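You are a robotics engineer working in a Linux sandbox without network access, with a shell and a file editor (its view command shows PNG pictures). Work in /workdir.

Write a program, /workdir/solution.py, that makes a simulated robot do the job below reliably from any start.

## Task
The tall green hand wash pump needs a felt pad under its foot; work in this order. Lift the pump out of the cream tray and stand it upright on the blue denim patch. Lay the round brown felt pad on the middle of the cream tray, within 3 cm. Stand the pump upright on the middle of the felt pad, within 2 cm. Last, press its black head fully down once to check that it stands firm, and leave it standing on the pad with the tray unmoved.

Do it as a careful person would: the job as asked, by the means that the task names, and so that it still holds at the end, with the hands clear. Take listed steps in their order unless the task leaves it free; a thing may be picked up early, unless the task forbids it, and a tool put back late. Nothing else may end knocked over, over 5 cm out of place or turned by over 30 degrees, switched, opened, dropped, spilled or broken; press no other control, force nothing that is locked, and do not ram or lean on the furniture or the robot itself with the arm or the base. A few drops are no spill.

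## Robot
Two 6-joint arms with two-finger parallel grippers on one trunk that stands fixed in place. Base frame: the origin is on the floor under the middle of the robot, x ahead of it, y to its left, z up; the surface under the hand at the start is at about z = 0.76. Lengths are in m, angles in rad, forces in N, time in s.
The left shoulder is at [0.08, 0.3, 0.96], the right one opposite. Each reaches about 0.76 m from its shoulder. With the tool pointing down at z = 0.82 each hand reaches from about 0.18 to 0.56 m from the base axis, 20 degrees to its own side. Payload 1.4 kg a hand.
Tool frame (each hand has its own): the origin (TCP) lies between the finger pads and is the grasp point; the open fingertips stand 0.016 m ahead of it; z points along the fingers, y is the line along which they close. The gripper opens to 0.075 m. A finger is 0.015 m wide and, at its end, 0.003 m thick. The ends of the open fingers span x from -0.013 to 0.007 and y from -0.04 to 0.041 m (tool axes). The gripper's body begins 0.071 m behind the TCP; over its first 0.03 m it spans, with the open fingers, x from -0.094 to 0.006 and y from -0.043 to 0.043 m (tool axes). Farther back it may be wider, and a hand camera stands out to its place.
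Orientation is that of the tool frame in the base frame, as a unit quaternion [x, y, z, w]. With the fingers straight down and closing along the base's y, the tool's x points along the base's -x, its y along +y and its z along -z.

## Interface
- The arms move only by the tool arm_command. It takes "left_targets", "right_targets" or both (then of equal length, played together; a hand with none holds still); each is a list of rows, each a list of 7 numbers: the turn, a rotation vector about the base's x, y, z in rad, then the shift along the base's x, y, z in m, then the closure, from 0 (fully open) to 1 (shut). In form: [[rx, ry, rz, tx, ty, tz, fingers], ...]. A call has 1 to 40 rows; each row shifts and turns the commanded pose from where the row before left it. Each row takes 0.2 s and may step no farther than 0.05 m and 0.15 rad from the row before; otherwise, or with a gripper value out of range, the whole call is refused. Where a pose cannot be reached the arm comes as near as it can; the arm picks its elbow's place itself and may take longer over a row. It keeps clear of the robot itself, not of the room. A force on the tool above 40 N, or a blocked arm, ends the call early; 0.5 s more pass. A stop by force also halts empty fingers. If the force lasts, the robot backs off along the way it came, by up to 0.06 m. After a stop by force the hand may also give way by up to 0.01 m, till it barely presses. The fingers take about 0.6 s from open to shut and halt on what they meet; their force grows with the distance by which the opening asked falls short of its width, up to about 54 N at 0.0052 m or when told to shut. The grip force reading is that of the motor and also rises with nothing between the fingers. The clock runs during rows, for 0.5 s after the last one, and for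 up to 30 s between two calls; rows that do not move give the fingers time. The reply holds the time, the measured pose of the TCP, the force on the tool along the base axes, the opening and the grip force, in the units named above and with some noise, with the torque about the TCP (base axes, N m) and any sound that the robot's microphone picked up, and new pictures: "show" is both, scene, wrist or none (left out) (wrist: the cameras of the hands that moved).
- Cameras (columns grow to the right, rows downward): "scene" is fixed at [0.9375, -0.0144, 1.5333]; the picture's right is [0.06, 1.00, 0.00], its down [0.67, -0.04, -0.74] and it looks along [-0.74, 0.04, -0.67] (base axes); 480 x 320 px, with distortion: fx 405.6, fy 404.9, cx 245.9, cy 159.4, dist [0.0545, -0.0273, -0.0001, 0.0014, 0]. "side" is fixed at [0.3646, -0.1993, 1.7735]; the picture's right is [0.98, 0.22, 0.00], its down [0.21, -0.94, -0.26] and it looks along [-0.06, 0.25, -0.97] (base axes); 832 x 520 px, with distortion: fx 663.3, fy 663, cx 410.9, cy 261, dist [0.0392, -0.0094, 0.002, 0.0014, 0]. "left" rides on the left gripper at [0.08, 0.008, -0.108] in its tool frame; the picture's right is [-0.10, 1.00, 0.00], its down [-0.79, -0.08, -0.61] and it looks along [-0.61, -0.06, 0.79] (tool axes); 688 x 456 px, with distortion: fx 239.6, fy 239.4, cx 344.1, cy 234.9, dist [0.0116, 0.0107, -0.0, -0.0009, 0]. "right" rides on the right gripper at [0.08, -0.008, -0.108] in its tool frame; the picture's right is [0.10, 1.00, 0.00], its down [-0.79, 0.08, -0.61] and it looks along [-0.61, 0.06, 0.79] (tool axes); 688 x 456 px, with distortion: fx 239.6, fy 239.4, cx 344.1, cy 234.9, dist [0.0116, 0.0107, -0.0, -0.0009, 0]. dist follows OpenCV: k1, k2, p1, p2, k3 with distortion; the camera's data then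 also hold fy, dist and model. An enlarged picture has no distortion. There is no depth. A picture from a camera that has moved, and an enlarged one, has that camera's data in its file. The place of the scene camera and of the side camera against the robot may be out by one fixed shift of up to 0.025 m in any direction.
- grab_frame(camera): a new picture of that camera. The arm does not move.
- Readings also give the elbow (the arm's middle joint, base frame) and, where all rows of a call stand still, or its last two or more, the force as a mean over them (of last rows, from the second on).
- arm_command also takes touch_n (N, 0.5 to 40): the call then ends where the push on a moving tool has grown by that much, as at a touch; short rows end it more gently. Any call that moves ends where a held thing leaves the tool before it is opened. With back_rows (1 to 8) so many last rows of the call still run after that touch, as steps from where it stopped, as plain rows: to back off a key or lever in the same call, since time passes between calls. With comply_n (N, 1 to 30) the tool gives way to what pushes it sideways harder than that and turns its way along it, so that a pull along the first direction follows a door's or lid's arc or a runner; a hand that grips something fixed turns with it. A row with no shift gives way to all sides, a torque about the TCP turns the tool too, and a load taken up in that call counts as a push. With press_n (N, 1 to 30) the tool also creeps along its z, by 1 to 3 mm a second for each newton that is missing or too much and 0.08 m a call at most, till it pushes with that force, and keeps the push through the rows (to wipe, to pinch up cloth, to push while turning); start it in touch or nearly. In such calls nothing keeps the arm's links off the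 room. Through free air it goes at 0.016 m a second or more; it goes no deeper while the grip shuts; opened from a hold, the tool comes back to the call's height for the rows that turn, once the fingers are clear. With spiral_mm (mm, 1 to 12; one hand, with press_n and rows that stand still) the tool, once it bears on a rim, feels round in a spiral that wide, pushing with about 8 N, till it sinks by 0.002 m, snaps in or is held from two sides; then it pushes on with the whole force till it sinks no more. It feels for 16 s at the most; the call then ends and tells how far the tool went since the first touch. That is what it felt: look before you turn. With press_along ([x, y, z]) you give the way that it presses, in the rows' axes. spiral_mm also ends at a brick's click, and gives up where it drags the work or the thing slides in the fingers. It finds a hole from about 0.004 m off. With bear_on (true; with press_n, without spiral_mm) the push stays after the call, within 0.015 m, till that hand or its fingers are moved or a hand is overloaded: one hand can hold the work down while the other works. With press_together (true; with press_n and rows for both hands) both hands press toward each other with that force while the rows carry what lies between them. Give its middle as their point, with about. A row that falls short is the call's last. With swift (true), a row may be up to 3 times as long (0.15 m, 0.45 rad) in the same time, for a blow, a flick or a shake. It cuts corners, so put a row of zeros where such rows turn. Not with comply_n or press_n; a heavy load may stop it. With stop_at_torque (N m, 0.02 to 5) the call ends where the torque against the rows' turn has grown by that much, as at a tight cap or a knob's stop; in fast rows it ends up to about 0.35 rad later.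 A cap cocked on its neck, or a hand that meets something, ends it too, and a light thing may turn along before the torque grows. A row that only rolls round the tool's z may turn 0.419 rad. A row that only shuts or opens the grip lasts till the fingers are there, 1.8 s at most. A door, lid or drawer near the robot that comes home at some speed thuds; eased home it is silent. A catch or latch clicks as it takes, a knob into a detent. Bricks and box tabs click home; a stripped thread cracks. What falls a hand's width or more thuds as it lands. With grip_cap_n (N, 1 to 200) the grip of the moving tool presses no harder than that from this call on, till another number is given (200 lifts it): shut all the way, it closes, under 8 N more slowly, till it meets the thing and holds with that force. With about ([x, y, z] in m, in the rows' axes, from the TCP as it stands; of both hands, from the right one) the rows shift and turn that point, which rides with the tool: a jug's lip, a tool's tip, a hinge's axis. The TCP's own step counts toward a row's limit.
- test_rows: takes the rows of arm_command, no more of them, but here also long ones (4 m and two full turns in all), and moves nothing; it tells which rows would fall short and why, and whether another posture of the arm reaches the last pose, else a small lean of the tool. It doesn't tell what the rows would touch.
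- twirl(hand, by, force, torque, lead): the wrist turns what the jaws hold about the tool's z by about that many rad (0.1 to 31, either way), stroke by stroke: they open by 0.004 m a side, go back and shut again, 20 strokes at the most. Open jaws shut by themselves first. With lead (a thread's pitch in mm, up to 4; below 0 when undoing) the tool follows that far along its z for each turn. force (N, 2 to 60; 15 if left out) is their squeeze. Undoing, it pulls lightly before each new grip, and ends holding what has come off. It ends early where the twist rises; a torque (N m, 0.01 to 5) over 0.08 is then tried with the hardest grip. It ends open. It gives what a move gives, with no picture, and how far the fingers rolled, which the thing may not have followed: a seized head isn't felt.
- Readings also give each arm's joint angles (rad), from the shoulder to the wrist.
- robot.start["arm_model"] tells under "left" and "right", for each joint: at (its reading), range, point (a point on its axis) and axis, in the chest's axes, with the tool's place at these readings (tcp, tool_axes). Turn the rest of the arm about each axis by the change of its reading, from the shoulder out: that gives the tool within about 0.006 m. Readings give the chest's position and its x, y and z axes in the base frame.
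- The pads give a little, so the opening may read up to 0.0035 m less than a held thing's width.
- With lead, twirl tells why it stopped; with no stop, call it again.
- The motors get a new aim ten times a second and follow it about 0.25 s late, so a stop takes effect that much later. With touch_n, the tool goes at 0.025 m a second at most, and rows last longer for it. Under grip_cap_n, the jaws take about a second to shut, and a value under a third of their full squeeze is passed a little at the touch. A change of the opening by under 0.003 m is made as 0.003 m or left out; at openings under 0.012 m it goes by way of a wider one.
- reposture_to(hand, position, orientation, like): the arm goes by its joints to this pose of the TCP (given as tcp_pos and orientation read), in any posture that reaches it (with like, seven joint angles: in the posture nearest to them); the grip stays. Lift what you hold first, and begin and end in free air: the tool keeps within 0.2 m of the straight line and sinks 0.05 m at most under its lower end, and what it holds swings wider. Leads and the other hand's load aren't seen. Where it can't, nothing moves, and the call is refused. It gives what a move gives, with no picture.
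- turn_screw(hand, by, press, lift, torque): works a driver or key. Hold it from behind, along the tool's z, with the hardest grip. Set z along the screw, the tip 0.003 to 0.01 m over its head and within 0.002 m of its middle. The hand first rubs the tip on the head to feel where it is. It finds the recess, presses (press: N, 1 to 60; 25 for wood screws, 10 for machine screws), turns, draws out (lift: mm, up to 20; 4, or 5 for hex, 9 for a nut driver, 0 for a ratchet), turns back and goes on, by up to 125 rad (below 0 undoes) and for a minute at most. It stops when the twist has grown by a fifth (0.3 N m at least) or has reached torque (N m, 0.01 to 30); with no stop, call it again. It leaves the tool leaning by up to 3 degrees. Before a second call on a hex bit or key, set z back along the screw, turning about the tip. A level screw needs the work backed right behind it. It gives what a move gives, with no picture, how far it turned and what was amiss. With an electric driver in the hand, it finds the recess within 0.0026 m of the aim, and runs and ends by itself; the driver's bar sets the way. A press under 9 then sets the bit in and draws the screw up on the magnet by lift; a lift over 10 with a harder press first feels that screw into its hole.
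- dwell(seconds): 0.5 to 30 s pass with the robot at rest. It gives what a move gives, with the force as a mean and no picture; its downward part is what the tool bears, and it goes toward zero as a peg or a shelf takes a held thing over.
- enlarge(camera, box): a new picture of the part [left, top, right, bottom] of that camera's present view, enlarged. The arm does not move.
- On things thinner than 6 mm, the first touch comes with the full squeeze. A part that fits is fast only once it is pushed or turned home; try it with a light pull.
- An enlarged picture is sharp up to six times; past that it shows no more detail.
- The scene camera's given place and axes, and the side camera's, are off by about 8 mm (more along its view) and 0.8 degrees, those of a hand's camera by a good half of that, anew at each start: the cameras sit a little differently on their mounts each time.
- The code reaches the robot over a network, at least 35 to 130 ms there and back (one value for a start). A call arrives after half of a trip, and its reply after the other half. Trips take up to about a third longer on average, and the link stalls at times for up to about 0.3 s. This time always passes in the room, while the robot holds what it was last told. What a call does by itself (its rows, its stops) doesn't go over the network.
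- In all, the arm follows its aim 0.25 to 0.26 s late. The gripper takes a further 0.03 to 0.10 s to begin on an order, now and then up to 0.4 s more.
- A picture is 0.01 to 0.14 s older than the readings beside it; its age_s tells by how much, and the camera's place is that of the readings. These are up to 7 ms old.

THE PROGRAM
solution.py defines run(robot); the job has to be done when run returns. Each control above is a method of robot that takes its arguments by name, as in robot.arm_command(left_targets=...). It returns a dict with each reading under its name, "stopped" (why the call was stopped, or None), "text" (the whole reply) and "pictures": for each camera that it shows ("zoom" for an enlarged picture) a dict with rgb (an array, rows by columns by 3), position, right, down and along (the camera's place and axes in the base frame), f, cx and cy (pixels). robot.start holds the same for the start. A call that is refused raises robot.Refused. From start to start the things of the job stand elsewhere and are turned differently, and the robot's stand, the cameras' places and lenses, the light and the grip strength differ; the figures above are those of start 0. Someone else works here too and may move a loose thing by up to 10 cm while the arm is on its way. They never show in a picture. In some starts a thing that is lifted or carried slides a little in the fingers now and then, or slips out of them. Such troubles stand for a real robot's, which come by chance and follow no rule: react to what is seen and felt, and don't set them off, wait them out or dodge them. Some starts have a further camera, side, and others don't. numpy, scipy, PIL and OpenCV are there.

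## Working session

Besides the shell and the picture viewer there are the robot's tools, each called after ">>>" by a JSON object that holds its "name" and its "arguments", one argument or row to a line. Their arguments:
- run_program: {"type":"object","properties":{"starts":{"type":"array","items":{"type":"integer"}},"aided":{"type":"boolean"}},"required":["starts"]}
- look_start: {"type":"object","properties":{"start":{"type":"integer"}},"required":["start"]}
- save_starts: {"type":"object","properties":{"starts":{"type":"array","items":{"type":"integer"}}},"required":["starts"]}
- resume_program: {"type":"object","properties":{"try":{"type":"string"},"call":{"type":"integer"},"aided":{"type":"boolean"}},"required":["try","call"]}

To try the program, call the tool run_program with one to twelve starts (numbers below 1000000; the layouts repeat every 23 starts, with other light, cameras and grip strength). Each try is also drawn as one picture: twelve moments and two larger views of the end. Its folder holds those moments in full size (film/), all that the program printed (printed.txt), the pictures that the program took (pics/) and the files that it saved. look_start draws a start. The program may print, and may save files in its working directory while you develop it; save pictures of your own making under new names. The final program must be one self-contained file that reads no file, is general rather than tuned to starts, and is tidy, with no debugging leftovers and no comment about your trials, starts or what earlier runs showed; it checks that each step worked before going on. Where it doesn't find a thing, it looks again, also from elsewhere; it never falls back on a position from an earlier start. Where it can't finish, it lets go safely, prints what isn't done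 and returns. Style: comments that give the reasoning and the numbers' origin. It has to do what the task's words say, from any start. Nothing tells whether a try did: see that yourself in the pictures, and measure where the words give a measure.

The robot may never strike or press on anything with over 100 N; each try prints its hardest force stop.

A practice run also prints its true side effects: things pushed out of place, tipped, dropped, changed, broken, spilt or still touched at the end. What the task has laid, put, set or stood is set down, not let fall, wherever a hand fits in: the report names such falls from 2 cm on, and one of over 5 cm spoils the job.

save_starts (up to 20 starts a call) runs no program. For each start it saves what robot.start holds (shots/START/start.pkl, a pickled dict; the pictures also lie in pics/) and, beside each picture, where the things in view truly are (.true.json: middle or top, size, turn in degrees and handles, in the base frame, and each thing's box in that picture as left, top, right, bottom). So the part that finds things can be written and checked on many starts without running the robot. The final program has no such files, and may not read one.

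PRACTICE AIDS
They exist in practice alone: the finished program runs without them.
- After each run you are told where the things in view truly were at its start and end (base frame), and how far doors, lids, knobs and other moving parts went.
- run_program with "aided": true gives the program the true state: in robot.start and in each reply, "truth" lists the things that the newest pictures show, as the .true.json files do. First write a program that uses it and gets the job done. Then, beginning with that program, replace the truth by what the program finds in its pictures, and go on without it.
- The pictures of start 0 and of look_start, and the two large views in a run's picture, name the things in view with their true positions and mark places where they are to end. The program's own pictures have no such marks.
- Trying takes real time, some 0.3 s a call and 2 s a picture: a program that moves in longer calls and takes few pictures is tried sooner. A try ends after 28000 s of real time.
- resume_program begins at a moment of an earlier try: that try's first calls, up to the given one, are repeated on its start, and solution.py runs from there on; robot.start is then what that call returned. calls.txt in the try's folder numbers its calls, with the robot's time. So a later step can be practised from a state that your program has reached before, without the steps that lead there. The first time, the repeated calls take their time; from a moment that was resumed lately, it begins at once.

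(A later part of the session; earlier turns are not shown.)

```bash
cd /workdir && cat src/c_vision.py
```

```text
class View:
    """A hand camera's picture, with the camera placed as well as is known."""

    def __init__(self, arm, picture):
        self.arm, self.joints, self.read, self.width = arm, arm.joints, arm.read, arm.width
        self.rgb = cv2.GaussianBlur(np.asarray(picture["rgb"], np.float32), (0, 0), 0.7) + 12
        self.log = np.log(self.rgb)
        self.focal = np.array([picture["f"], picture.get("fy", picture["f"])])
        self.centre = np.array([picture["cx"], picture["cy"]])
        self.dist = np.array(picture.get("dist", np.zeros(5)), float)
        camera = Rotation.from_matrix(np.c_[picture["right"], picture["down"], picture["along"]])
        pos, axes = self.read
        self.mount = (np.array(picture["position"]) - pos) @ axes, axes.T @ camera.as_matrix()
        self.place(arm.offset)
        self.free = np.ones(self.rgb.shape[:2], np.float32)
        for part in Fingers.cover(self.width):
            corners = self.project(self.tcp + part @ self.tool.T)
            cv2.fillConvexPoly(self.free, cv2.convexHull(corners.clip(-9e3, 9e3).astype(np.int32)), 0)

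    def place(self, offset):
        self.offset = offset
        self.tcp, self.tool = self.arm.chain.shifted(self.joints, *self.read, offset)
        self.eye = self.tcp + self.tool @ (self.mount[0] + self.arm.mount_error)
        self.axes = self.tool @ self.mount[1]

    def project(self, points):
        seen = (points - self.eye) @ self.axes
        x, y = np.moveaxis(seen[..., :2] / np.maximum(seen[..., 2:], 1e-3), -1, 0)
        k1, k2, p1, p2, k3 = self.dist
        r2 = np.minimum(x * x + y * y, 4)       # 4 is past the picture's corners
        gain = 1 + r2 * (k1 + r2 * (k2 + r2 * k3))
        return self.centre + self.focal * np.stack(
            [x * gain + 2 * p1 * x * y + p2 * (r2 + 2 * x * x),
             y * gain + 2 * p2 * x * y + p1 * (r2 + 2 * y * y)], -1)

    @staticmethod
    def sample(image, pixels):
        """Bilinear values at any array of pixels; zero outside the picture."""
        flat = pixels.reshape(-1, 2).astype(np.float32)
        grid = np.resize(flat, (len(flat) // 1024 + 1, 1024, 2))    # remap wants a 2-D grid
        values = cv2.remap(image, grid, None, cv2.INTER_LINEAR)
        return values.reshape(-1, *image.shape[2:])[:len(flat)].reshape(pixels.shape[:-1] + image.shape[2:])

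    def shows(self, pixels):
        """Whether pixels are in the picture and not behind the camera's own gripper."""
        return self.sample(self.free, pixels) > 0.999

    @cached_property
    def hues(self):
        """log(G/R) and log(B/G) of each pixel, less the table's.

        Most of the table is bare wood, so its median takes out the colour cast.
        """
        hues, table = np.diff(self.log), self.project(table_grid(*WORK_AREA, 0.01) + TABLE * UP)
        return hues - np.median(self.sample(hues, table)[self.shows(table)], 0)

    @cached_property
    def near_blue(self):
        return cv2.dilate((self.hues[..., 1] > BLUE).astype(np.float32), np.ones((11, 11), np.uint8))

    def hue(self, points):
        """The hues at points in the room; zero where they are hidden."""
        pixels = self.project(points)
        return self.sample(self.hues, pixels) * self.shows(pixels)[..., None]

    def denim_at(self, points):
        return self.hue(points)[..., 1] > BLUE

    def edges(self, pixels, normals, cues, reach):
        """Look along outward normals for where the cue drops: offsets (px) and weights."""
        steps = np.arange(-reach - 3, reach + 3.1, 0.5)
        line = pixels[:, None] + steps[:, None] * normals[:, None]
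        beside = normals[:, None, ::-1] * [-1.5, 1.5]
        colour = sum(self.sample(self.rgb, line + k * beside) for k in (-1, 0, 1)) / 3 + 1e-3
        # Blur mixes pixel values, so the drop is taken on those, not on their
        # logarithm, which would shift the edge toward its darker side.
        inside = np.roll(colour, 5, 1)
        drop = ((np.roll(colour, 2, 1) - np.roll(colour, -2, 1)) / inside * cues[:, None, :3]).sum(2)
        step = (np.log(inside / np.roll(colour, -5, 1)) * cues[:, None, :3]).sum(2) / cues[:, 3:4]
        peak = (drop >= np.roll(drop, 1, 1)) & (drop > np.roll(drop, -1, 1)) & (np.abs(steps) <= reach)
        strength = np.minimum(step, 2 * drop / cues[:, 3:4]).clip(0, 3) * peak
        best = (strength * np.exp(-(steps / reach) ** 2)).argmax(1).clip(1, len(steps) - 2)
        row = np.arange(len(best))
        before, top, after = (drop[row, best + k] for k in (-1, 0, 1))
        offsets = steps[best] + 0.25 * (before - after) / np.minimum(before - 2 * top + after, -1e-9)
        return offsets.clip(-reach, reach), ((strength[row, best] - 0.3) / 0.7).clip(0, 1)


class Thing:
    """A rigid thing of known shape.  pos is the middle of its underside.

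    Each kind has a MARGIN, how far either side of its outline the coarse search
    compares colours (about half its narrowest part), and ENOUGH, the share and
    number of outline points that must lie on edges for it to count as seen.
    """

    RESTING = (0.05, 0.05, 0.0005, 0.002, 0.002, 0.2)   # slack (m, rad) of a thing on a level top
    TURNS = ()      # headings to try if it isn't found as it last was; a round thing needs none
    STRAY = 1.0     # how far from its last place it is looked for at the most

    def __init__(self, pos, axes=np.eye(3), slack=RESTING):
        self.pos, self.axes, self.slack = np.array(pos, float), axes, np.array(slack)
        self.support = 0.0      # share of the visible outline that lay on edges at the last fit
        self.points = 0         # and how many outline points that is

    def seen(self, view):
        return self.support >= self.ENOUGH[0] and self.points >= self.ENOUGH[1]

    def pieces(self, eye):
        """Curves of the outline as (points, outward directions, cue), all in the thing's axes."""
        raise NotImplementedError

    def outline(self, view):
        """Outline points in the room, their pixels, outward normals there and cues."""
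        pieces = self.pieces((view.eye - self.pos) @ self.axes)
        points, along, outward = (np.vstack(part) @ self.axes.T for part in zip(*(
            (curve, unit(np.gradient(curve, axis=0)), np.broadcast_to(out, curve.shape))
            for curve, out, _ in pieces)))
        points += self.pos
        pixels = view.project(points)
        normals = unit(view.project(points + 1e-4 * along) - pixels)[:, ::-1] * [-1, 1]
        normals *= np.sign(((view.project(points + 1e-4 * outward) - pixels) * normals).sum(1))[:, None]
        return points, pixels, normals, np.vstack([np.tile(cue, (len(curve), 1)) for curve, _, cue in pieces])

    def visible(self, view, pixels):
        return view.shows(pixels)

    def exposed(self, view, points):
        """Which outline points no other known thing hides."""
        return True


class Fingers(Thing):
    """The camera's own fingers, in the tool's axes."""

    # Corners (x, distance outside the gripping face, z) of the two edges that the camera sees.
    BACK = np.array([[0.006, 0.0036, 0.0133], [0.006, 0.0078, -0.0103], [0.006, 0.0227, -0.0457]])
    FACE = np.array([[-0.0042, 0.0, 0.0153], [-0.0134, 0.0, 0.0056], [-0.0522, 0.0, -0.0507]])

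    def __init__(self, view):
        super().__init__(view.tcp, view.tool, (0.004, 0.004, 0.004, 0.007, 0.007, 0.007))
        self.width = view.width

    def pieces(self, eye):
        return [((np.linspace(a, b, 12)[1:-1] + [0, self.width / 2, 0]) * [1, side, 1], [0, side * out, 0], DARK)
                for side in (1, -1) for edge, out in ((self.BACK, 1), (self.FACE, -1))
                for a, b in zip(edge, edge[1:])]

    def visible(self, view, pixels):
        return np.ones(len(pixels), bool)

    @classmethod
    def skin(cls, width):
        """Points along the fingers' edges and round the camera: what could touch a neighbour."""
        finger = np.vstack([np.linspace(a, b, 6) for edge in (cls.BACK, cls.FACE) for a, b in zip(edge, edge[1:])])
        finger += [0, width / 2, 0]
        camera = [[x, y, z] for x in (0.06, 0.1) for y in (-0.025, 0.025) for z in (-0.09, -0.125)]
        return np.vstack([finger, finger * [1, -1, 1], camera])

    @classmethod
    def cover(cls, width):
        """Point sets whose hulls hide the room: each finger with a 2 mm margin, and the body."""
        finger = np.vstack([cls.BACK + [0, 0.002, 0.005], cls.FACE - [0, 0.002, 0],
                            [[0.006, -0.002, 0.018], [0.006, 0.029, -0.055], [-0.07, -0.002, -0.075]]])
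        finger += [0, width / 2, 0]
        body = [[0.006, y, z] for z in (-0.058, -0.14) for y in (-0.05, 0.05)]
        return finger, finger * [1, -1, 1], np.array(body)


class Pump(Thing):
    """Green bottle with a cone at the top, then black collar, stem and head."""

    RADIUS, SHOULDER, NECK_RADIUS, NECK, COLLAR, TOP = 0.0235, 0.1275, 0.0135, 0.139, 0.152, 0.182
    BLUR = 0.004        # its colour ends one pixel, or this many rad, inside its outline
    MARGIN, ENOUGH = 0.008, (0.68, 25)

    def pieces(self, eye):
        toward, distance = np.arctan2(eye[1], eye[0]), np.hypot(eye[0], eye[1])
        slope = (self.NECK_RADIUS - self.RADIUS) / (self.NECK - self.SHOULDER)
        body, pieces = self.RADIUS - self.BLUR * distance, []
        for low, high, widening, count in ((0.002, self.SHOULDER, 0, 26), (self.SHOULDER, self.NECK, slope, 6)):
            height = np.linspace(low, high, count)[1:-1, None]
            radius = body + widening * (height - self.SHOULDER)
            # Sight lines graze a cone this far round from the side facing the eye.
            graze = (body + widening * (eye[2] - self.SHOULDER)) / distance
            if -0.35 < graze < 0.9:     # farther round, the collar hides the place
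                for out in heading(toward + np.arccos(graze) * np.array([1, -1])):
                    pieces.append((radius * out + height * UP, out, GREEN))
        near = heading(toward + np.linspace(-1.1, 1.1, 12))
        pieces.append((body * near, -UP, GREEN))
        pieces.append((self.NECK_RADIUS * near[2:-2] + self.NECK * UP, UP, ABOVE_BLACK))
        return pieces

    def collar_shift(self, view):
        """How far up its axis the collar's top shows from where it should; None if it doesn't show.

        For the holding hand's camera, which sees the black collar from below
        against the bright room, on both sides of the stem.
        """
        eye = (view.eye - self.pos) @ self.axes
        rim = self.NECK_RADIUS * heading(np.arctan2(eye[1], eye[0]) + np.array([-0.9, -0.7, -0.5, 0.5, 0.7, 0.9]))
        shifts = np.arange(0.008, -0.03, -0.0005)
        points = self.pos + (rim[:, None] + (self.COLLAR + shifts[:, None]) * UP) @ self.axes.T
        bright = view.sample(view.log, view.project(points)).mean((0, 2))
        drop = bright[:-6] - bright[6:]
        edges = np.flatnonzero((drop[1:-1] > 0.7) & (drop[1:-1] >= drop[:-2]) & (drop[1:-1] > drop[2:]))
        return shifts[edges[0] + 4] if len(edges) else None


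class HeldPump(Pump):
    """The pump as the other hand's camera sees it: only the part below the holding fingers."""

    ENOUGH = 0.7, 22
    STANDING = (0.03, 0.03, 0.0005, 0.02, 0.02, 0.02)   # slack: the hand may tilt it by a degree or two

    def pieces(self, eye):
        return [(curve[curve[:, 2] < 0.085], out, cue) for curve, out, cue in super().pieces(eye) if curve[0, 2] < 0.02]


class Tray(Thing):
    """Open box with rounded corners; its long sides run along its own y."""

    HALF, CORNER, RIM, WALL, FLOOR = np.array([0.0704, 0.12]), 0.016, 0.034, 0.003, 0.004
    MARGIN, ENOUGH = 0.004, (0.65, 30)
    TURNS = np.radians([-10, 10, -30, 30, -50, 50, -70, 70, 90])    # a fit pulls in from 10 degrees off
    STRAY = 0.22    # it has to lie between the arms, and out at the sides other pale boxes would pass for it

    def pieces(self, eye):
        pieces = []
        for k, out in enumerate(heading(np.arange(4) * np.pi / 2)):
            depth, length = self.HALF[k % 2], self.HALF[1 - k % 2] - self.CORNER
            side = depth * out + np.linspace(-length, length, 20)[:, None] * np.cross(UP, out)
            rim = side + self.RIM * UP
            # The whole tray is paler than wood, and its rim brighter than the wall that shows below it.
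            if eye @ out > depth + 0.01:
                pieces += [(rim, out, CREAM), (side + self.FLOOR * UP, out, PALE * FAINT)]
            else:
                pieces += [(rim, out, PALE), (rim - self.WALL * (out + UP / 2), -out, BRIGHT * FAINT)]
        return pieces

    def outline(self, view):
        # Denim is less yellow still, so beside that the tray is told by being brighter.
        points, pixels, normals, cues = super().outline(view)
        cues[view.sample(view.near_blue, pixels) > 0.5, :4] = BRIGHT[:4]
        return points, pixels, normals, cues

    def inside(self, points):
        """How far points are within the walls, seen from above; negative outside."""
        beyond = np.abs((points - self.pos) @ self.axes)[..., :2] - self.HALF
        return -np.linalg.norm(np.maximum(beyond, 0), axis=-1) - np.minimum(beyond.max(-1), 0)

    def visible(self, view, pixels):
        # Where the outline is green or nearly black, the pump or the other hand is in front.
        shown = view.shows(pixels)
        if not shown.any():
            return shown
        colour = view.sample(view.log, pixels)
        colour = colour - np.median(colour[shown], 0)
        return shown & (colour @ GREEN[:3] < 0.18) & (colour @ DARK[:3] < 0.9)


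class Pad(Thing):
    """Flat brown disc."""

    RADIUS, HEIGHT = 0.014, 0.004
    MARGIN, ENOUGH = 0.004, (0.55, 11)

    def __init__(self, pos, tray):
        super().__init__(pos)
        self.tray = tray

    def pieces(self, eye):
        # The outline is the lower edge on the near side and the upper edge on the far side.
        near = heading(np.arctan2(eye[1], eye[0]) + np.linspace(-1.45, 1.45, 16))
        return [(self.RADIUS * near, near, DARK), (self.HEIGHT * UP - self.RADIUS * near, -near, DARK)]

    def exposed(self, view, points):
        # In the tray, a point shows only if its sight line leaves by the opening.
        sight = view.eye - points
        at_rim = points + sight * (TABLE + Tray.RIM - points[:, 2:]) / sight[:, 2:]
        return (self.tray.inside(at_rim) > Tray.WALL + 0.002) | (self.tray.inside(self.pos) < 0)

    def seen(self, view):
        # Many dark spots have such an outline, but the felt has nearly the wood's hue (within
        # 0.1 of the figures below) and is 0.6 or more darker than what is round it, a shadow 0.4.
        circle, top = heading(np.arange(12) * np.pi / 6), self.pos + self.HEIGHT * UP
        felt, around = top + 0.006 * circle, view.project(top + 0.023 * circle)
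        if not super().seen(view) or np.abs(np.median(view.hue(felt), 0) - [-0.05, 0.15]).max() > 0.18:
            return False
        distance = np.linalg.norm(self.pos - view.eye)
        if distance < 0.23 and self.points >= 18:   # just ahead of the fingers a shadow may take part of it
            return True
        darker = view.sample(view.log, around).mean(1) - np.median(view.sample(view.log, view.project(felt)))
        darker = np.where(view.shows(around), darker, 0.6)
        # Beyond 0.45 m it is under 15 px wide; where a wall hides part of its 32 points, it has to be nearer.
        limit = 0.45 if self.points > 22 else 0.36 * (self.tray.inside(self.pos) > 0)
        return self.support > 0.85 and (darker > 0.25).mean() > 0.7 and np.median(darker) > 0.5 and distance < limit


def fit(view, things, calibrate=False, reaches=(10, 7, 5, 3, 2, 2)):
    """Move the things' outlines onto the picture's edges, within their slack.

    With calibrate, the arm's joint offsets move too: things known to rest
    level on the table tell the camera's true tilt and height.  Returns the
    strain: how unlikely it is, given the slack, that all had to move so far.
    """
    arm, origins = view.arm, [(thing.pos, thing.axes) for thing in things]
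    base = arm.offset if calibrate else view.offset
    prior = block_diag(np.linalg.inv(arm.doubt_at(view.joints)) if calibrate else 1e12 * np.eye(6),
                       *(np.diag(thing.slack ** -2.0) for thing in things))
    change, found = np.zeros(len(prior)), [None] * len(things)
    change[:6] = view.offset - base
    for reach in reaches:
        for search in (True, False, False):
            jacobian = arm.chain.forward(view.joints + view.offset)[2]
            normal, pull = prior.copy(), -prior @ change
            for i, thing in enumerate(things):
                points, pixels, normals, cues = thing.outline(view)
                if search or len(points) != len(found[i][0]):
                    offsets, weights = view.edges(pixels, normals, cues, reach)
                    edges = pixels + offsets[:, None] * normals
                    shown = thing.visible(view, pixels) * thing.exposed(view, points) * cues[:, 4]
                    found[i] = edges, weights * shown * thing.visible(view, edges), shown
                edges, weights, shown = found[i]
                miss = ((edges - pixels) * normals).sum(1)
                slope = np.stack([((view.project(points + 1e-4 * e) - pixels) * normals).sum(1)
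                                  for e in np.eye(3)], 1) / 1e-4
                rows = np.zeros((len(points), len(prior)))
                rows[:, :6] = -np.c_[slope, np.cross(points - view.tcp, slope)] @ jacobian
                rows[:, 6 * i + 6:6 * i + 12] = np.c_[slope, np.cross(points - thing.pos, slope)]
                # Cauchy weights drop edges that belong to something else.
                trust = weights / (1 + (miss / (0.3 * reach)) ** 2)
                normal += rows.T @ (rows * trust[:, None])
                pull += rows.T @ (trust * miss)
                thing.points = shown[(weights > 0) & (np.abs(miss) < 1.2)].sum()
                thing.support = thing.points / max(shown.sum(), 1)
            change += np.linalg.solve(normal, pull)
            view.place(base + change[:6])
            for thing, (pos, axes), moved in zip(things, origins, change[6:].reshape(-1, 6)):
                thing.pos, thing.axes = pos + moved[:3], turn(moved[3:]) @ axes
    view.doubt = np.linalg.inv(normal)[:6, :6]
    return change @ prior @ change / 2


def mount_error(view):
    """How far the camera really sits from its given place on the hand, by where its own fingers show."""
    fingers = Fingers(view)
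    fit(view, [fingers], reaches=(16, 12, 8, 5, 3, 2, 2))
    return (view.tcp - fingers.pos) @ view.tool


def table_grid(low, high, step):
    xs, ys = (np.arange(a, b + 1e-6, step) for a, b in zip(low, high))
    return np.stack(np.meshgrid(xs, ys, [0.0], indexing="ij"), -1)[:, :, 0]


def search(view, thing, low, high, count=4):
    """The few places between the corners low and high where the thing's outline shows best."""
    shifts = table_grid([-0.018] * 2, [0.018] * 2, 0.004).reshape(-1, 3)
    probe, scored = copy.copy(thing), []
    for tile in table_grid(np.add(low, 0.02), np.add(high, 0.019), 0.04).reshape(-1, 3):
        probe.pos = tile + thing.pos[2] * UP
        points, pixels, normals, cues = (part[::2] for part in probe.outline(view))
        if view.shows(pixels).mean() < 0.3:
            continue
        pixels = view.project(points + shifts[:, None])
        margin = thing.MARGIN * view.focal[0] / np.linalg.norm(probe.pos - view.eye) * normals
        inside, outside = pixels - margin, pixels + margin
        step = ((view.sample(view.log, inside) - view.sample(view.log, outside)) * cues[:, :3]).sum(2)
        score = (step / cues[:, 3] / 2).clip(-1, 1) * view.shows(inside) * view.shows(outside)
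        score = score @ cues[:, 4] / cues[:, 4].sum()
        scored.append((score.max(), probe.pos + shifts[score > score.max() - 0.02].mean(0)))
    places = []
    for score, pos in sorted(scored, key=lambda item: -item[0]):
        if score > 0.2 and all(np.linalg.norm(pos - other) > 0.01 for other in places):
            places.append(pos)
    return places[:count]


def locate(view, thing, low, high, known=(), calibrate=True):
    """The thing where it fits the picture best, together with those known in it; None if nowhere."""
    offset, best = view.offset, None
    for axes in [thing.axes] + [turn(angle * UP) for angle in thing.TURNS]:
        turned = copy.copy(thing)
        turned.axes = axes
        least = 0 if axes is thing.axes else 0.77   # among so many headings, chance fits reach 0.7
        view.place(offset)
        for pos in [thing.pos] + search(view, turned, low, high):
            view.place(offset)
            trial = [copy.copy(other) for other in (*known, turned)]
            trial[-1].pos = pos
            strain = fit(view, trial, calibrate)
            score = sum(other.points for other in trial) - strain
            seen = trial[-1].support >= least and all(other.seen(view) for other in trial)
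            if seen and (best is None or score > best[0]):
                best = score, trial, view.offset, view.doubt
        if best:
            break
    if best is None:
        view.place(offset)
        return False
    _, trial, offset, view.doubt = best
    view.place(offset)
    for original, fitted in zip((*known, thing), trial):
        vars(original).update(vars(fitted))
    return True


def find_denim(view):
    """Middle of the patch's upper face; None if it doesn't show."""
    step, thickness = 0.003, 0.004
    grid = table_grid(*WORK_AREA, step) + (TABLE + thickness) * UP
    mask = cv2.morphologyEx(view.denim_at(grid).astype(np.uint8), cv2.MORPH_OPEN, np.ones((3, 3), np.uint8))
    best = None
    for outline in cv2.findContours(mask, cv2.RETR_EXTERNAL, cv2.CHAIN_APPROX_NONE)[0]:
        # The enclosing rectangle bridges what the pump or a hand hides.
        (column, row), sides, _ = cv2.minAreaRect(outline)
        short, long = np.sort(sides) * step
        area = cv2.contourArea(outline)
        if 0.07 < short < 0.17 and 0.10 < long < 0.22 and (best is None or area > best[0]):
            best = area, grid[0, 0] + [row * step, column * step, 0]


def clutter(view, around, radius):
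    """Points near a place on the table where something other than wood shows."""
    grid = table_grid(around[:2] - radius, around[:2] + radius, 0.006) + TABLE * UP
    odd = np.abs(view.hue(grid)).max(-1) > 0.45     # grain and shadow change the wood's hue by up to 0.25
    return grid[cv2.morphologyEx(odd.astype(np.uint8), cv2.MORPH_OPEN, np.ones((3, 3), np.uint8)) > 0]
```

```bash
cd /workdir && cat src/d_job.py
```

```text
# Spots at which each camera looks in turn while searching; together they cover the work area.
LOOKOUTS = {"left": np.array([[0.48, 0.05, TABLE], [0.48, 0.28, TABLE], [0.45, -0.15, TABLE]]),
            "right": np.array([[0.48, 0.02, TABLE], [0.48, -0.22, TABLE], [0.45, 0.15, TABLE]])}
TIP = np.array([0.003, 0.0, 0.016])         # the fingers' leading corner, in the tool's axes
HOLD_HEIGHT = 0.105                         # high on the bottle's straight part, so that it hangs
PUMP_WEIGHT = 2.7                           # N, from the arm's sag with the pump in hand
CARRY_HEIGHT = TABLE + Tray.RIM + 0.018     # the foot just clears the rim, so a slip ends low
PAD_DRAG = 0.002                            # foot and pad slide this far ahead as the wrist is unloaded
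FOOT_BEYOND = 0.0008                        # a foot that is right over the pad shows this much farther off
STROKE = 0.013                              # the head's travel: the bare stem's length
STROKE_FORCE = 12.5                         # N that its spring takes at the bottom, by the arm's bending
STEEP = np.radians(8)                       # at this lean the fingers fit between a tray wall and the pad's middle
CRAMPED = Pad.RADIUS + 0.013                # nearer to a wall than this, the pad leaves no room for a finger
SETBACKS = 12                               # so many may happen before the job is given up


def apart(a, b):
    """Level distance."""
    return np.linalg.norm((a - b)[:2])


class Job:
    """The steps of the job, and what is known of the things meanwhile."""

    def __init__(self, robot):
        self.left, self.right = Arm(robot, "left"), Arm(robot, "right")
        for arm in (self.left, self.right):
            arm.mount_error = mount_error(View(arm, robot.start["pictures"][arm.side]))
        # Until a thing has been seen, its place only says where to look first.
        middle, side = LOOKOUTS["left"][:2]
        self.pump, self.tray = Pump(middle + Tray.FLOOR * UP), Tray(middle)
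        self.pad = Pad(side, self.tray)
        self.denim = None
        self.between = np.zeros(3)      # a place as the left arm has it, less as the right arm has it
        self.at_tray = {}               # for each arm, the view that calibrated it at the tray
        self.held = None                # while the pump is held: its foot and axes in the tool's axes
        self.lean = None                # the right hand's lean for this hold
        self.collar = None              # where the collar shows while the pump hasn't slid
        self.stood_at = None            # the pump on the pad, as the waiting right camera has it
        self.pressed = False

    # ---- Seeing

    def look(self, arm, *things, anywhere=False):
        """Take a picture and find the things afresh; the view if all of them show, else None."""
        view, found = arm.view(), []
        for thing in things:
            stray = thing.STRAY if anywhere else 0.12   # someone may have moved it by 0.1 m
            area = np.clip([thing.pos[:2] - stray, thing.pos[:2] + stray], *WORK_AREA)
            if locate(view, thing, *area, found):
                found.append(thing)
        if found:
            arm.adopt(view)
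        return view if len(found) == len(things) else None

    def watch(self, arm, point, back=0.2, lean=np.radians(35)):
        """Hold the camera so that it sees a point aslant, as outlines from above are ambiguous; whether it moved."""
        yaw = arm.bearing(point)
        for distance in back + np.array([0, -0.04, 0.04, -0.08, 0.08, 0.12, 0.16]):
            pos = np.r_[(point - distance * heading(yaw))[:2], OVERHEAD - 0.015]
            axes = tool_axes(yaw, lean)
            if arm.spare(pos, axes) > 0.05:
                break
        elsewhere = np.linalg.norm(pos - arm.pos) > 0.02
        if elsewhere:
            arm.travel(pos, axes, self.pump.pos)
        return elsewhere

    def watch_tray(self):
        """Bring the left camera back to its view of the tray: the same posture has the same errors."""
        if "left" in self.at_tray:
            self.left.adopt(self.at_tray["left"])
        self.watch(self.left, self.tray.pos)

    def look_around(self, arm, *things):
        """Look from where the hand is, then from other places, until all the things show."""
        view = self.look(arm, *things)
        for spot in (things[0].pos, *LOOKOUTS[arm.side]):
            if view:
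                break
            self.watch(arm, spot, 0.17)
            view = self.look(arm, *things, anywhere=True)
        return view

    def find(self, arm, *things):
        view = self.look_around(arm, *things)
        if not view:
            names = (type(thing).__name__.lower() for thing in things)
            raise Setback("can't see the " + " and the ".join(names))
        return view

    def look_at_tray(self, *things):
        """Whether the tray and these things show in the left camera's view of the tray.

        From elsewhere only a part of the tray may show, which just tells where to look.
        """
        self.watch_tray()
        for _ in range(3):
            view = self.look_around(self.left, *things, self.tray)
            if not view:
                break
            if not self.watch(self.left, self.tray.pos):
                self.at_tray["left"] = view
                return True
        return False

    def find_patch(self):
        """Have the left camera find the denim patch, from far enough back to leave the right hand room."""
        beside = self.tray.pos + [0, -0.3, 0]
        for spot, back in ((self.denim, 0.36), (self.denim, 0.3), (self.tray.pos, 0.24), (beside, 0.36)):
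            if spot is not None:
                self.watch(self.left, spot, back)
                denim = find_denim(self.left.view())
                if denim is not None:
                    self.denim = denim
                    return
        raise Setback("can't see the denim patch")

    def survey(self):
        """Find the things, and relate the two arms by way of the tray."""
        self.watch(self.left, LOOKOUTS["left"][0], 0.23)
        self.look(self.left, self.pump, self.tray, self.pad, anywhere=True)
        if not self.look_at_tray(self.pump):
            raise Setback("can't see the pump and the tray")
        self.denim = find_denim(self.at_tray["left"])
        if self.denim is None:
            self.find_patch()
        tray = copy.copy(self.tray)
        self.watch(self.right, self.pump.pos, 0.16)
        self.find(self.right, self.pump, tray)
        self.between = (self.tray.pos - tray.pos) * [1, 1, 0]

    # ---- Moving the pump (right hand)

    def facing(self, point, back, lean):
        """The right hand's pose this far short of a point; drawn back, it may lean less to stay in reach."""
        yaw = self.right.bearing(point)
        for less in np.radians([0, 10, 20, 30] if back else [0]):
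            pose = point - back * heading(yaw), tool_axes(yaw, lean - less)
            if self.right.spare(*pose) > 0:
                break
        return pose

    def grasp_pump(self, goal):
        """Take the bottle from the side, looking again at each stage of the approach."""
        arm = self.right
        self.find(arm, self.pump)
        # About 60 degrees keeps the gripper's body off the head and its camera off the table.
        self.lean = max(np.radians([60, 70, 50]), key=lambda lean: min(0.1, *(
            arm.spare(*self.facing(place + HOLD_HEIGHT * UP, 0, lean)) for place in (self.pump.pos, goal))))
        for back, rise in ((0.11, 0.03), (0.055, 0.0), (0.0, 0.0)):
            aimed = self.pump.pos
            pose = self.facing(aimed + (HOLD_HEIGHT + rise) * UP, back, self.lean)
            if rise:
                arm.travel(*pose, aimed)
            else:
                arm.go(*pose, 0.003 + back / 20)
            view = self.look(arm, self.pump)
            if not view or apart(self.pump.pos, aimed) > 0.008 + back / 5:
                raise Setback("the pump isn't where it was")
        arm.go(*self.facing(self.pump.pos + HOLD_HEIGHT * UP, 0, self.lean), 0.003)
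        self.take_hold()
        if self.tray.inside(self.pump.pos + self.between) > 0:
            # The pump comes back to this spot, so this is the place to relate the two arms exactly.
            self.spy()
            self.at_tray["right"] = view

    def take_hold(self):
        self.right.shut(40)     # many times the pump's weight, so that it doesn't swing in the fingers
        tcp, tool = self.right.pose
        self.held, self.collar = ((self.pump.pos - tcp) @ tool, tool.T), None
        self.see_in_hand()

    def holds_pump(self):
        return self.held is not None and abs(self.right.width - 2 * Pump.RADIUS) < 0.005

    def held_pump(self):
        tcp, tool = self.right.pose
        return Pump(tcp + tool @ self.held[0], tool @ self.held[1])

    def see_in_hand(self):
        """Check the hold, and follow the pump if it has slid down in the fingers."""
        if not self.holds_pump():
            raise Setback("the pump isn't in the fingers")
        shift = self.held_pump().collar_shift(self.right.view())
        if shift is not None:
            self.collar = shift if self.collar is None else max(self.collar, shift)     # it can't slide up
            foot, axes = self.held
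            self.held = foot + (shift - self.collar) * axes[:, 2], axes

    def spy(self):
        """The held pump as the left camera sees it, while it stands on something.

        The holding hand's camera sees neither the foot nor what is under it.
        """
        felt = self.held_pump()
        self.watch_tray()
        pump = HeldPump(np.r_[(felt.pos + self.between)[:2], self.pump.pos[2]], felt.axes, HeldPump.STANDING)
        if not locate(self.left.view(), pump, pump.pos[:2] - 0.04, pump.pos[:2] + 0.04, calibrate=False):
            raise Setback("the left camera can't see the held pump")
        self.between = (pump.pos - felt.pos) * [1, 1, 0]
        self.held = self.held[0], self.right.pose[1].T @ pump.axes
        return pump

    def holding_pose(self, foot):
        """The right hand's pose that has the held pump upright with its foot here."""
        axes = tool_axes(self.right.bearing(foot), self.lean)
        axes = turn(np.cross(axes @ self.held[1][:, 2], UP)) @ axes
        return foot - axes @ self.held[0], axes

    def carry(self, place=None):
        """Bring the pump at carrying height over a place that the left camera has seen, or just lift it."""
        foot = self.held_pump().pos if place is None else place - self.between
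        self.right.go(*self.holding_pose(np.r_[foot[:2], CARRY_HEIGHT]), 0.004, 0.015, PUMP_WEIGHT)
        self.see_in_hand()

    def set_down(self, place, within=0.005):
        """Lower the pump onto a place that the left camera has seen, until that bears its weight."""
        arm, foot = self.right, place - self.between
        if self.held_pump().pos[2] > foot[2] + 0.018:
            arm.go(*self.holding_pose(foot + 0.018 * UP), 0.003, 0.012)
            self.see_in_hand()
        for _ in range(6):      # friction leaves each move about 0.002 m off, so try till one is close
            arm.move(*self.holding_pose(foot + 0.006 * UP), 0.01)
            if apart(self.held_pump().pos, foot) < within:
                break
        pos, axes = arm.pose
        if not arm.touch_down(pos + (foot - self.held_pump().pos)[2] * UP, axes, PUMP_WEIGHT, 0.03):
            raise Setback("the pump met nothing to stand on")
        self.pump = Pump(np.r_[self.held_pump().pos[:2], foot[2]])

    def loosen(self):
        """Open in stages, so that the bent wrist can't flick the pump as it springs back."""
        self.held = None
        for gap in (0.004, 0.004, 0.009):
            self.right.open_to(2 * Pump.RADIUS + gap)
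        self.right.open_to(Arm.WIDEST)

    def withdraw(self):
        arm, pos = self.right, self.right.pos
        arm.go(*self.facing(pos + 0.005 * UP, 0.055, self.lean), 0.01, 0.015)
        arm.go(*self.facing(pos + 0.03 * UP, 0.11, self.lean))

    def pump_to_denim(self):
        self.grasp_pump(self.denim)
        self.carry()
        for _ in range(3):      # follow the patch if it has been moved meanwhile
            aimed = self.denim
            self.carry(aimed)
            self.find_patch()
            if apart(self.denim, aimed) < 0.015:
                break
        self.set_down(self.denim)
        self.loosen()
        self.withdraw()
        # Denim has to show all round the near half of the foot, which the pump itself doesn't hide.
        view = self.find(self.right, self.pump)
        ring = self.pump.pos + 0.032 * heading(self.right.bearing(self.pump.pos) + np.linspace(1.4, 4.9, 16))
        if view.denim_at(ring).sum() < 0.7 * view.shows(view.project(ring)).sum():
            raise Setback("the pump isn't on the denim patch")

    def leans(self, arm, pump):
        """Whether a camera sees the pump lean across its sight: keeled over, it leans by 4 degrees or more."""
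        view = arm.view()
        pump.slack = np.array([0.004, 0.004, 0.001, 0.1, 0.1, 0.1])
        sight = pump.pos + HOLD_HEIGHT * UP - view.eye
        # Between the open fingers its top can go 0.014 m either way.
        fit(view, [pump], reaches=np.geomspace(0.018 * view.focal[0] / np.linalg.norm(sight), 2, 7))
        return not pump.seen(view) or abs(pump.axes[:, 2] @ unit(np.cross(UP, sight))) > np.radians(2.5)

    def centre_pump(self):
        """Set the held pump on the pad; returns the middle of the pad's top, and the pump as seen there.

        The pad is soft and narrower than the foot.  From about 0.006 m off its
        middle the pump keels over, and if it is let go tilted it rocks over.
        """
        for allowed in (0.0025, 0.003, 0.003, 0.004):
            # Look at the pad at the last moment, with the pump waiting beside it and not hiding it.
            self.carry(self.tray.pos + self.tray.axes @ [0, -0.06, 0])
            if not self.pad_near_middle(0.022):
                raise Undone("the pad has left the middle of the tray")
            top = np.r_[self.pad.pos[:2], TABLE + Tray.FLOOR + Pad.HEIGHT]
            top += PAD_DRAG * heading(self.right.bearing(top)) + FOOT_BEYOND * heading(self.left.bearing(top))
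            self.carry(top)
            self.set_down(top, 0.001)
            pump = self.spy()
            if apart(pump.pos, top) < allowed and apart(pump.axes[:, 2], UP) < np.radians(1.2):
                return top, pump
            self.right.lift_off(0.004, PUMP_WEIGHT)
            self.carry()
        raise Setback("the pump keeps missing the middle of the pad")

    def pump_to_pad(self):
        arm = self.right
        self.grasp_pump(self.tray.pos)
        self.carry()
        if "right" in self.at_tray:
            arm.adopt(self.at_tray["right"])
        top, pump = self.centre_pump()
        self.loosen()
        # Check while the fingers are still round it and can take it again.
        if self.leans(self.left, pump) or self.leans(arm, Pump(self.pump.pos)):
            arm.go(*self.facing(self.pump.pos + HOLD_HEIGHT * pump.axes[:, 2], 0, self.lean), 0.003, 0.01)
            self.take_hold()
            self.spy()
            raise Setback("the pump leans on the pad")
        self.withdraw()
        view, pump, pad = self.left.view(), Pump(top), copy.copy(self.pad)
        if not locate(view, pump, top[:2] - 0.05, top[:2] + 0.05, calibrate=False):
            raise Setback("the pump isn't standing upright on the pad")
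        # The foot has to be where it was set, and to hide the pad.
        if apart(pump.pos, top) > 0.007 or locate(view, pad, top[:2] - 0.12, top[:2] + 0.12, calibrate=False):
            raise Setback("the pump isn't on the middle of the pad")
        self.watch(arm, self.pump.pos)
        self.find(arm, self.pump)
        self.stood_at, self.pump = self.pump.pos, pump

    def pump_has_stayed(self):
        """The right camera doesn't move once the pump is on the pad, so it shows even a small shift."""
        pump = Pump(self.stood_at)
        return self.look(self.right, pump) and apart(pump.pos, self.stood_at) < 0.007

    # ---- Laying the pad (left hand)

    def tip_pose(self, place, lean, twist=0.0):
        """The left hand's pose with its fingertips at a place, headed twist off the arm's own way."""
        axes = tool_axes(self.left.bearing(place) + twist, lean)
        return place - axes @ TIP, axes

    def tray_leans(self):
        """The leans with which the left hand reaches the tray's middle.

        Some lean lets the camera see the fingers' goal; past 45 degrees it would meet the table.
        """
        leans, above = np.radians([25, 35, 45]), self.tray.pos + 0.06 * UP
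        return [lean for lean in leans if self.left.spare(*self.tip_pose(above, lean)) > 0.1] or leans[-1:]

    def find_pad(self):
        arm = self.left
        self.watch(arm, self.pad.pos, 0.12)
        view = self.look_around(arm, self.pad, self.tray)
        if not view:    # only a steep look shows a pad that lies close behind a wall of the tray
            self.watch(arm, self.tray.pos, 0.02, STEEP)
            view = self.look(arm, self.pad, self.tray, anywhere=True)
        if not view:
            raise Setback("can't see the pad")
        self.pad.pos[2] = TABLE + Tray.FLOOR * (self.tray.inside(self.pad.pos) > 0)
        return view

    def roomiest(self, view, place):
        """The lean and twist with which the left hand, as wide as it is, has most room at the pad."""
        arm, in_tray, choices = self.left, self.tray.inside(place) > 0, []
        others = clutter(view, place, 0.16)
        others = others[(self.tray.inside(others) < -0.04) & (np.linalg.norm(others - place, axis=1) > 0.025)]
        for lean in (STEEP, *self.tray_leans()) if in_tray else self.tray_leans():
            for twist in np.radians(np.arange(-100, 101, 20)):
                pos, axes = self.tip_pose(place, lean, twist)
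                if min(arm.spare(pos, axes), arm.spare(pos + 0.07 * UP, axes)) < 0.05:
                    continue
                skin = pos + Fingers.skin(arm.width) @ axes.T
                height = skin[:, 2] - TABLE
                # Below the rim, all of the hand has to stay on the pad's side of the wall.
                across = self.tray.inside(skin) * (1 if in_tray else -1)
                room = np.hypot(np.maximum(across, 0), np.maximum(height - Tray.RIM, 0)).min()
                if len(others):     # their height doesn't show, so take 0.06 m for it
                    across = np.linalg.norm((skin[:, None] - others)[..., :2], axis=-1).min(1)
                    room = min(room, np.hypot(across, np.maximum(height - 0.06, 0)).min())
                # 0.018 m of room is ample; given that, take the plainest pose, untwisted and leaning 0.4 rad.
                if room > 0:
                    choices.append((min(room, 0.018) - 0.003 * abs(twist) - 0.01 * abs(lean - 0.4), lean, twist))
        if not choices:
            raise Setback("the fingers can't get at the pad")
        return max(choices)[1:]

    def reach_pad(self, view, offset, force):
        """Rest the fingertips at this offset from the pad, looking on the way; returns lean and twist."""
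        arm = self.left
        lean, twist = self.roomiest(view, self.pad.pos + offset)
        # From low down, a wall hides a pad up to 0.06 m behind it; the earlier look then has to do.
        may_hide = self.tray.inside(self.pad.pos) > -0.06
        for rise in (0.07, 0.018):
            aimed = self.pad.pos
            arm.travel(*self.tip_pose(aimed + offset + rise * UP, lean, twist), self.pump.pos, 0.002 + rise / 25)
            if not (self.look(arm, self.pad) or may_hide) or apart(self.pad.pos, aimed) > 0.004 + rise / 5:
                raise Setback("the pad isn't where it was")
        # The pad is thinner than the arm is exact, so the fingers feel their way down.
        if not arm.touch_down(*self.tip_pose(self.pad.pos + offset, lean, twist), force):
            raise Setback("the fingers didn't reach the pad")
        return lean, twist

    def draw_pad_clear(self, view):
        """Slide the pad away from a wall of the tray under the shut fingertips, whose rubber holds it best."""
        arm, around = self.left, self.pad.pos + 0.01 * np.array([np.eye(3), -np.eye(3)])
        ahead, behind = np.abs(self.tray.inside(around))
        away = unit(ahead - behind)
        # In the tray, go no farther than a finger needs: the light tray may come along part of the way.
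        distance = 0.018 if self.tray.inside(self.pad.pos) > 0 else 0.035
        arm.shut(10)
        self.reach_pad(view, 0.005 * away + Pad.HEIGHT * UP, 1.0)
        pos, axes = arm.pose
        arm.move(pos + distance * away, axes, 0.008)
        arm.lift_off(0.003)
        arm.go(arm.pos + 0.05 * UP, axes, 0.01, 0.015)
        arm.open_to(Arm.WIDEST)

    def holds_pad(self):
        # The opening reads about 0.002 m less than what is held.
        return self.left.closure == 1 and abs(self.left.width - 2 * Pad.RADIUS + 0.002) < 0.005

    def pad_near_middle(self, within):
        return self.look_at_tray(self.pad) and apart(self.pad.pos, self.tray.pos) < within

    def leave_pad(self, pos, axes, below=0.015):
        """Set the pad down; open just off the surface, as fingers that bear on the tray would drag it."""
        arm = self.left
        arm.touch_down(pos, axes, 1.0, below)
        arm.lift_off(0.0025)
        arm.open_to(2 * Pad.RADIUS + 0.008)
        arm.go(arm.pos + 0.05 * UP, arm.pose[1], 0.01, 0.015)
        arm.open_to(Arm.WIDEST)

    def carry_pad(self, place, lean, twist=0.0, height=Tray.RIM + 0.013):
        if not self.holds_pad():
            raise Setback("the pad isn't in the fingers")
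        self.left.go(*self.tip_pose(np.r_[place[:2], TABLE + height], lean, twist), 0.0035, 0.02)

    def pick_pad(self):
        """Pinch the pad by its edge and lift it over the rim's height; returns the hand's lean."""
        arm, view = self.left, self.find_pad()
        if abs(self.tray.inside(self.pad.pos)) < CRAMPED:
            self.draw_pad_clear(view)
            view = self.find_pad()
        arm.open_to(2 * Pad.RADIUS + 0.016)
        lean, twist = self.reach_pad(view, 0, 1.5)
        arm.lift_off(0.0003, steps=2)   # more would wind the arm up till it jumps above the pad
        arm.shut(10)    # gently, as felt squashes
        self.carry_pad(self.pad.pos, lean, twist)
        return lean

    def lay_pad(self):
        lean = self.pick_pad()
        for _ in range(3):      # follow the tray if it has been moved meanwhile
            aimed, lean = self.tray.pos, max(lean, min(self.tray_leans()))
            self.carry_pad(aimed, lean)
            # From so close only a part of the tray shows: enough to tell a move, but not the exact place.
            tray = copy.copy(self.tray)
            seen = locate(self.left.view(), tray, aimed[:2] - 0.12, aimed[:2] + 0.12)
            if (not seen or apart(tray.pos, aimed) > 0.025) and not self.look_at_tray():
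                raise Setback("can't see the tray")
            if apart(self.tray.pos, aimed) < 0.025:
                break
        self.pad.pos = np.r_[self.tray.pos[:2], TABLE + Tray.FLOOR]
        self.carry_pad(self.pad.pos, lean)
        self.carry_pad(self.pad.pos, lean, height=Tray.FLOOR + 0.016)
        self.leave_pad(*self.tip_pose(self.pad.pos, lean))
        if not self.pad_near_middle(0.018):     # 0.03 is allowed; the rest is for the camera's error
            raise Setback("the pad isn't on the middle of the tray")

    # ---- Pressing the head (left hand)

    def tip_depth(self, pump):
        """How far the left fingertips are below the top of the unpressed head, as their camera sees it.

        The pump is followed from picture to picture, with a short reach, so
        that the dark gap under the pressed head can't pass for its neck.
        """
        view = self.left.view()
        fit(view, [pump], reaches=(7, 5, 3, 2, 2))
        return Pump.TOP - (view.tcp + view.tool @ TIP - pump.pos) @ pump.axes[:, 2]

    def touch_head(self):
        """Rest the shut fingers on the middle of the head; returns the TCP's place there."""
        arm = self.left
        for lean in np.radians([35, 40, 45, 50, 60]):   # the steeper the hand, the stiffer it presses
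            if arm.spare(*self.tip_pose(self.pump.pos + (Pump.TOP + 0.03) * UP, lean)) > 0.15:
                break
        arm.shut(30)
        for back, rise in ((0.06, 0.03), (0.0, 0.016), (0.0, 0.008)):
            if not self.pump_has_stayed():
                raise Undone("the pump has left the pad")
            aimed = self.pump.pos
            above = aimed + (Pump.TOP + rise) * UP - back * heading(arm.bearing(aimed))
            arm.go(*self.tip_pose(above, lean), 0.003 + back / 20, 0.02)
            if not self.look(arm, self.pump) or apart(self.pump.pos, aimed) > 0.012:
                raise Setback("the pump isn't where it was")
        for rise in (0.004, 0.0):
            pos, axes = self.tip_pose(self.pump.pos + (Pump.TOP + rise) * UP, lean)
            arm.move(pos, axes, 0.01)
        return pos

    def press_head(self):
        """One stroke, by load instead of by distance, with the fingertips kept over the pump's axis.

        Under the force that the stroke takes, the arm bends by several
        centimetres, much of it sideways, which would tip the pump off the pad.
        """
        arm, touch = self.left, self.touch_head()
        pump = Pump(self.pump.pos, slack=(0.004, 0.004, 0.004, 0.02, 0.02, 0.02))
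        depths, sink, bottomed = [], 0.001, False
        for load in np.linspace(0, min(arm.hardest_push(), 17), 13)[1:]:
            before, axes = arm.pose
            arm.move(np.r_[touch[:2], before[2] - sink], axes, 0.01, -load)
            sink = np.clip(before[2] - arm.pos[2], 0.0005, 0.003)
            depths.append(self.tip_depth(pump))
            self.pressed = self.pressed or depths[-1] > STROKE / 3
            # Fully down: past the spring's force, about a stroke deep, and no deeper for the last 3 N.
            bottomed = load > STROKE_FORCE and depths[-1] > STROKE - 0.003 and depths[-1] - depths[-3] < 0.001
            if bottomed or depths[-1] > 2 * STROKE:     # as deep as that, the fingers have slid off
                break
        for _ in range(15):
            load = max(load - 3, 0)
            arm.move(np.r_[touch[:2], arm.pos[2] + 0.0035], arm.pose[1], 0.012, -load)
            if load == 0 and arm.pos[2] > touch[2] + 0.007:
                break
        arm.go(touch + 0.025 * UP, arm.pose[1], 0.005, 0.012)
        self.watch_tray()
        if not bottomed and not STROKE - 0.0015 < depths[-1] < STROKE + 0.003:
            raise Setback("the head didn't go fully down")

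    def check_end(self):
        if not self.pump_has_stayed():
            raise Setback("the pump didn't stay on the middle of the pad")
        before = self.tray.pos      # as seen before the pump came back
        if not self.look_at_tray(self.pump) or apart(self.tray.pos, before) > 0.015:    # twice the camera's error
            raise Setback("the tray doesn't show where it was")

    # ---- After a setback

    def free_left(self):
        """Set down the pad if it is held, where it lay or was to lie, and lift the fingers clear."""
        arm = self.left
        if self.holds_pad():
            self.carry_pad(self.pad.pos, np.arccos(-arm.pose[1][2, 2]))
            self.leave_pad(*arm.pose, 0.06)
        pos, axes = arm.pose
        arm.go(pos + np.clip(OVERHEAD - pos[2], 0, 0.06) * UP, axes, 0.01, 0.025, load=0)
        arm.open_to(Arm.WIDEST)

    def free_right(self):
        """Stand the pump on the denim if it is held, and let go of whatever else the fingers have."""
        if self.holds_pump():
            self.carry()
            self.carry(self.denim)
            self.set_down(self.denim)
        elif self.held is not None:     # it has slipped out, and is to be looked for under the hand
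            self.pump = Pump(np.r_[self.held_pump().pos[:2], self.pump.pos[2]])
        if self.right.closure > 0:
            self.loosen()
            self.withdraw()

    def free_hands(self):
        for free in (self.free_left, self.free_right):
            for _ in range(3):
                try:
                    free()
                    break
                except Setback as setback:
                    print(f"While letting go: {setback}.")


def run(robot):
    job = Job(robot)
    steps = [(job.survey, "find the things"),
             (job.pump_to_denim, "stand the pump on the denim patch"),
             (job.lay_pad, "lay the pad on the middle of the tray"),
             (job.pump_to_pad, "stand the pump on the middle of the pad"),
             (job.press_head, "press the pump's head fully down"),
             (job.check_end, "leave the pump on the pad with the tray unmoved")]
    done = setbacks = 0
    while done < len(steps):
        try:
            steps[done][0]()
            done += 1
        except Setback as setback:
            print(f"Setback: {setback}.")
            job.free_hands()
            done -= isinstance(setback, Undone)
            setbacks += 1
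            if job.pressed or setbacks > SETBACKS:      # the head is pressed only once
                print("Not done:", "; ".join(what for _, what in steps[done:]) + ".")
                return
    print("Finished.")
```

```bash
cd /workdir && ls runs | tail -30; python3 dev/place.py 040
```

```text
037_start0
037_start10
037_start12
037_start15
037_start17
037_start21
037_start4
037_start7
038_start101
038_start102
038_start103
038_start104
038_start105
038_start106
038_start107
038_start108
039_start109
039_start110
039_start111
039_start112
039_start113
039_start114
039_start115
039_start116
040_start110
040_start111
040_start117
040_start118
040_start119
040_start120
measured miss, 1st           n=6 mean [1.8 2.3] sd [2.6 2.9] |.| 50/90/max [4.5 6.6 8.4]
measured miss, later         n=5 mean [0.4 1.1] sd [1.  1.4] |.| 50/90/max [2.1 2.9 3.4]
true(before pad)-meas        n=11 mean [-0.4  0.2] sd [0.7 0.6] |.| 50/90/max [0.8 1.5 1.6]
pad shift                    n=11 mean [1.6 1.3] sd [1.6 1. ] |.| 50/90/max [1.4 3.6 5.8]
true-meas                    n=11 mean [-2.  -1.1] sd [1.8 1.4] |.| 50/90/max [1.9 4.6 6.5]
tilt held                    n=11 mean [0.2 0.2] sd [0.6 0.8] |.| 50/90/max [1.  1.4 1.4]
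tilt meas                    n=11 mean [0.2 0.1] sd [0.3 0.3] |.| 50/90/max [0.4 0.8 0.9]
release shift                n=6 mean [-0.6 -0.1] sd [0.4 0.5] |.| 50/90/max [0.9 1.3 1.3]
final                        n=6 mean [-1.2  0.2] sd [1.  2.2] |.| 50/90/max [2.6 3.2 3.2]
final-meas after             n=6 mean [-1.7 -1.1] sd [1.1 0.6] |.| 50/90/max [2.3 3.2 3.9]
attempts [0 6 4 1]
040_start110 1 meas [ 3.9 -2.2] true0 [ 3. -2.] true [ 2. -2.] tilt [0. 0.] after None
040_start110 2 meas [-0.2  2.1] true0 [0.  2.8] true [0.  1.8] tilt [ 0. -1.] after [0. 2.]
040_start111 1 meas [4.6 1.3] true0 [3.2 2. ] true [0.2 0. ] tilt [1. 0.] after None
040_start111 2 meas [ 2.1 -0.7] true0 [ 3.  -1.8] true [ 0.  -3.8] tilt [0. 1.] after [-1. -3.]
040_start117 1 meas [-2.   4.1] true0 [-2.8  4.2] true [-7.8  1.2] tilt [1. 1.] after None
040_start117 2 meas [-0.8  0.1] true0 [-1.8  1.2] true [-1.8  1.2] tilt [1. 1.] after None
040_start117 3 meas [0.6 3.3] true0 [0.8 3.8] true [0.8 3.8] tilt [-1. -1.] after [0.2 3.2]
040_start118 1 meas [0.1 2.3] true0 [0.  2.8] true [-1.   1.8] tilt [ 0. -1.] after [-2.  1.]
040_start119 1 meas [0.  1.1] true0 [0.  1.2] true [-1.   0.2] tilt [0. 1.] after [-2.  0.]
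040_start120 1 meas [4.3 7.2] true0 [4. 7.] true [1. 5.] tilt [0. 0.] after None
040_start120 2 meas [0.2 0.6] true0 [-1.   0.2] true [-2.  -1.8] tilt [0. 1.] after [-2.2 -2. ]
```

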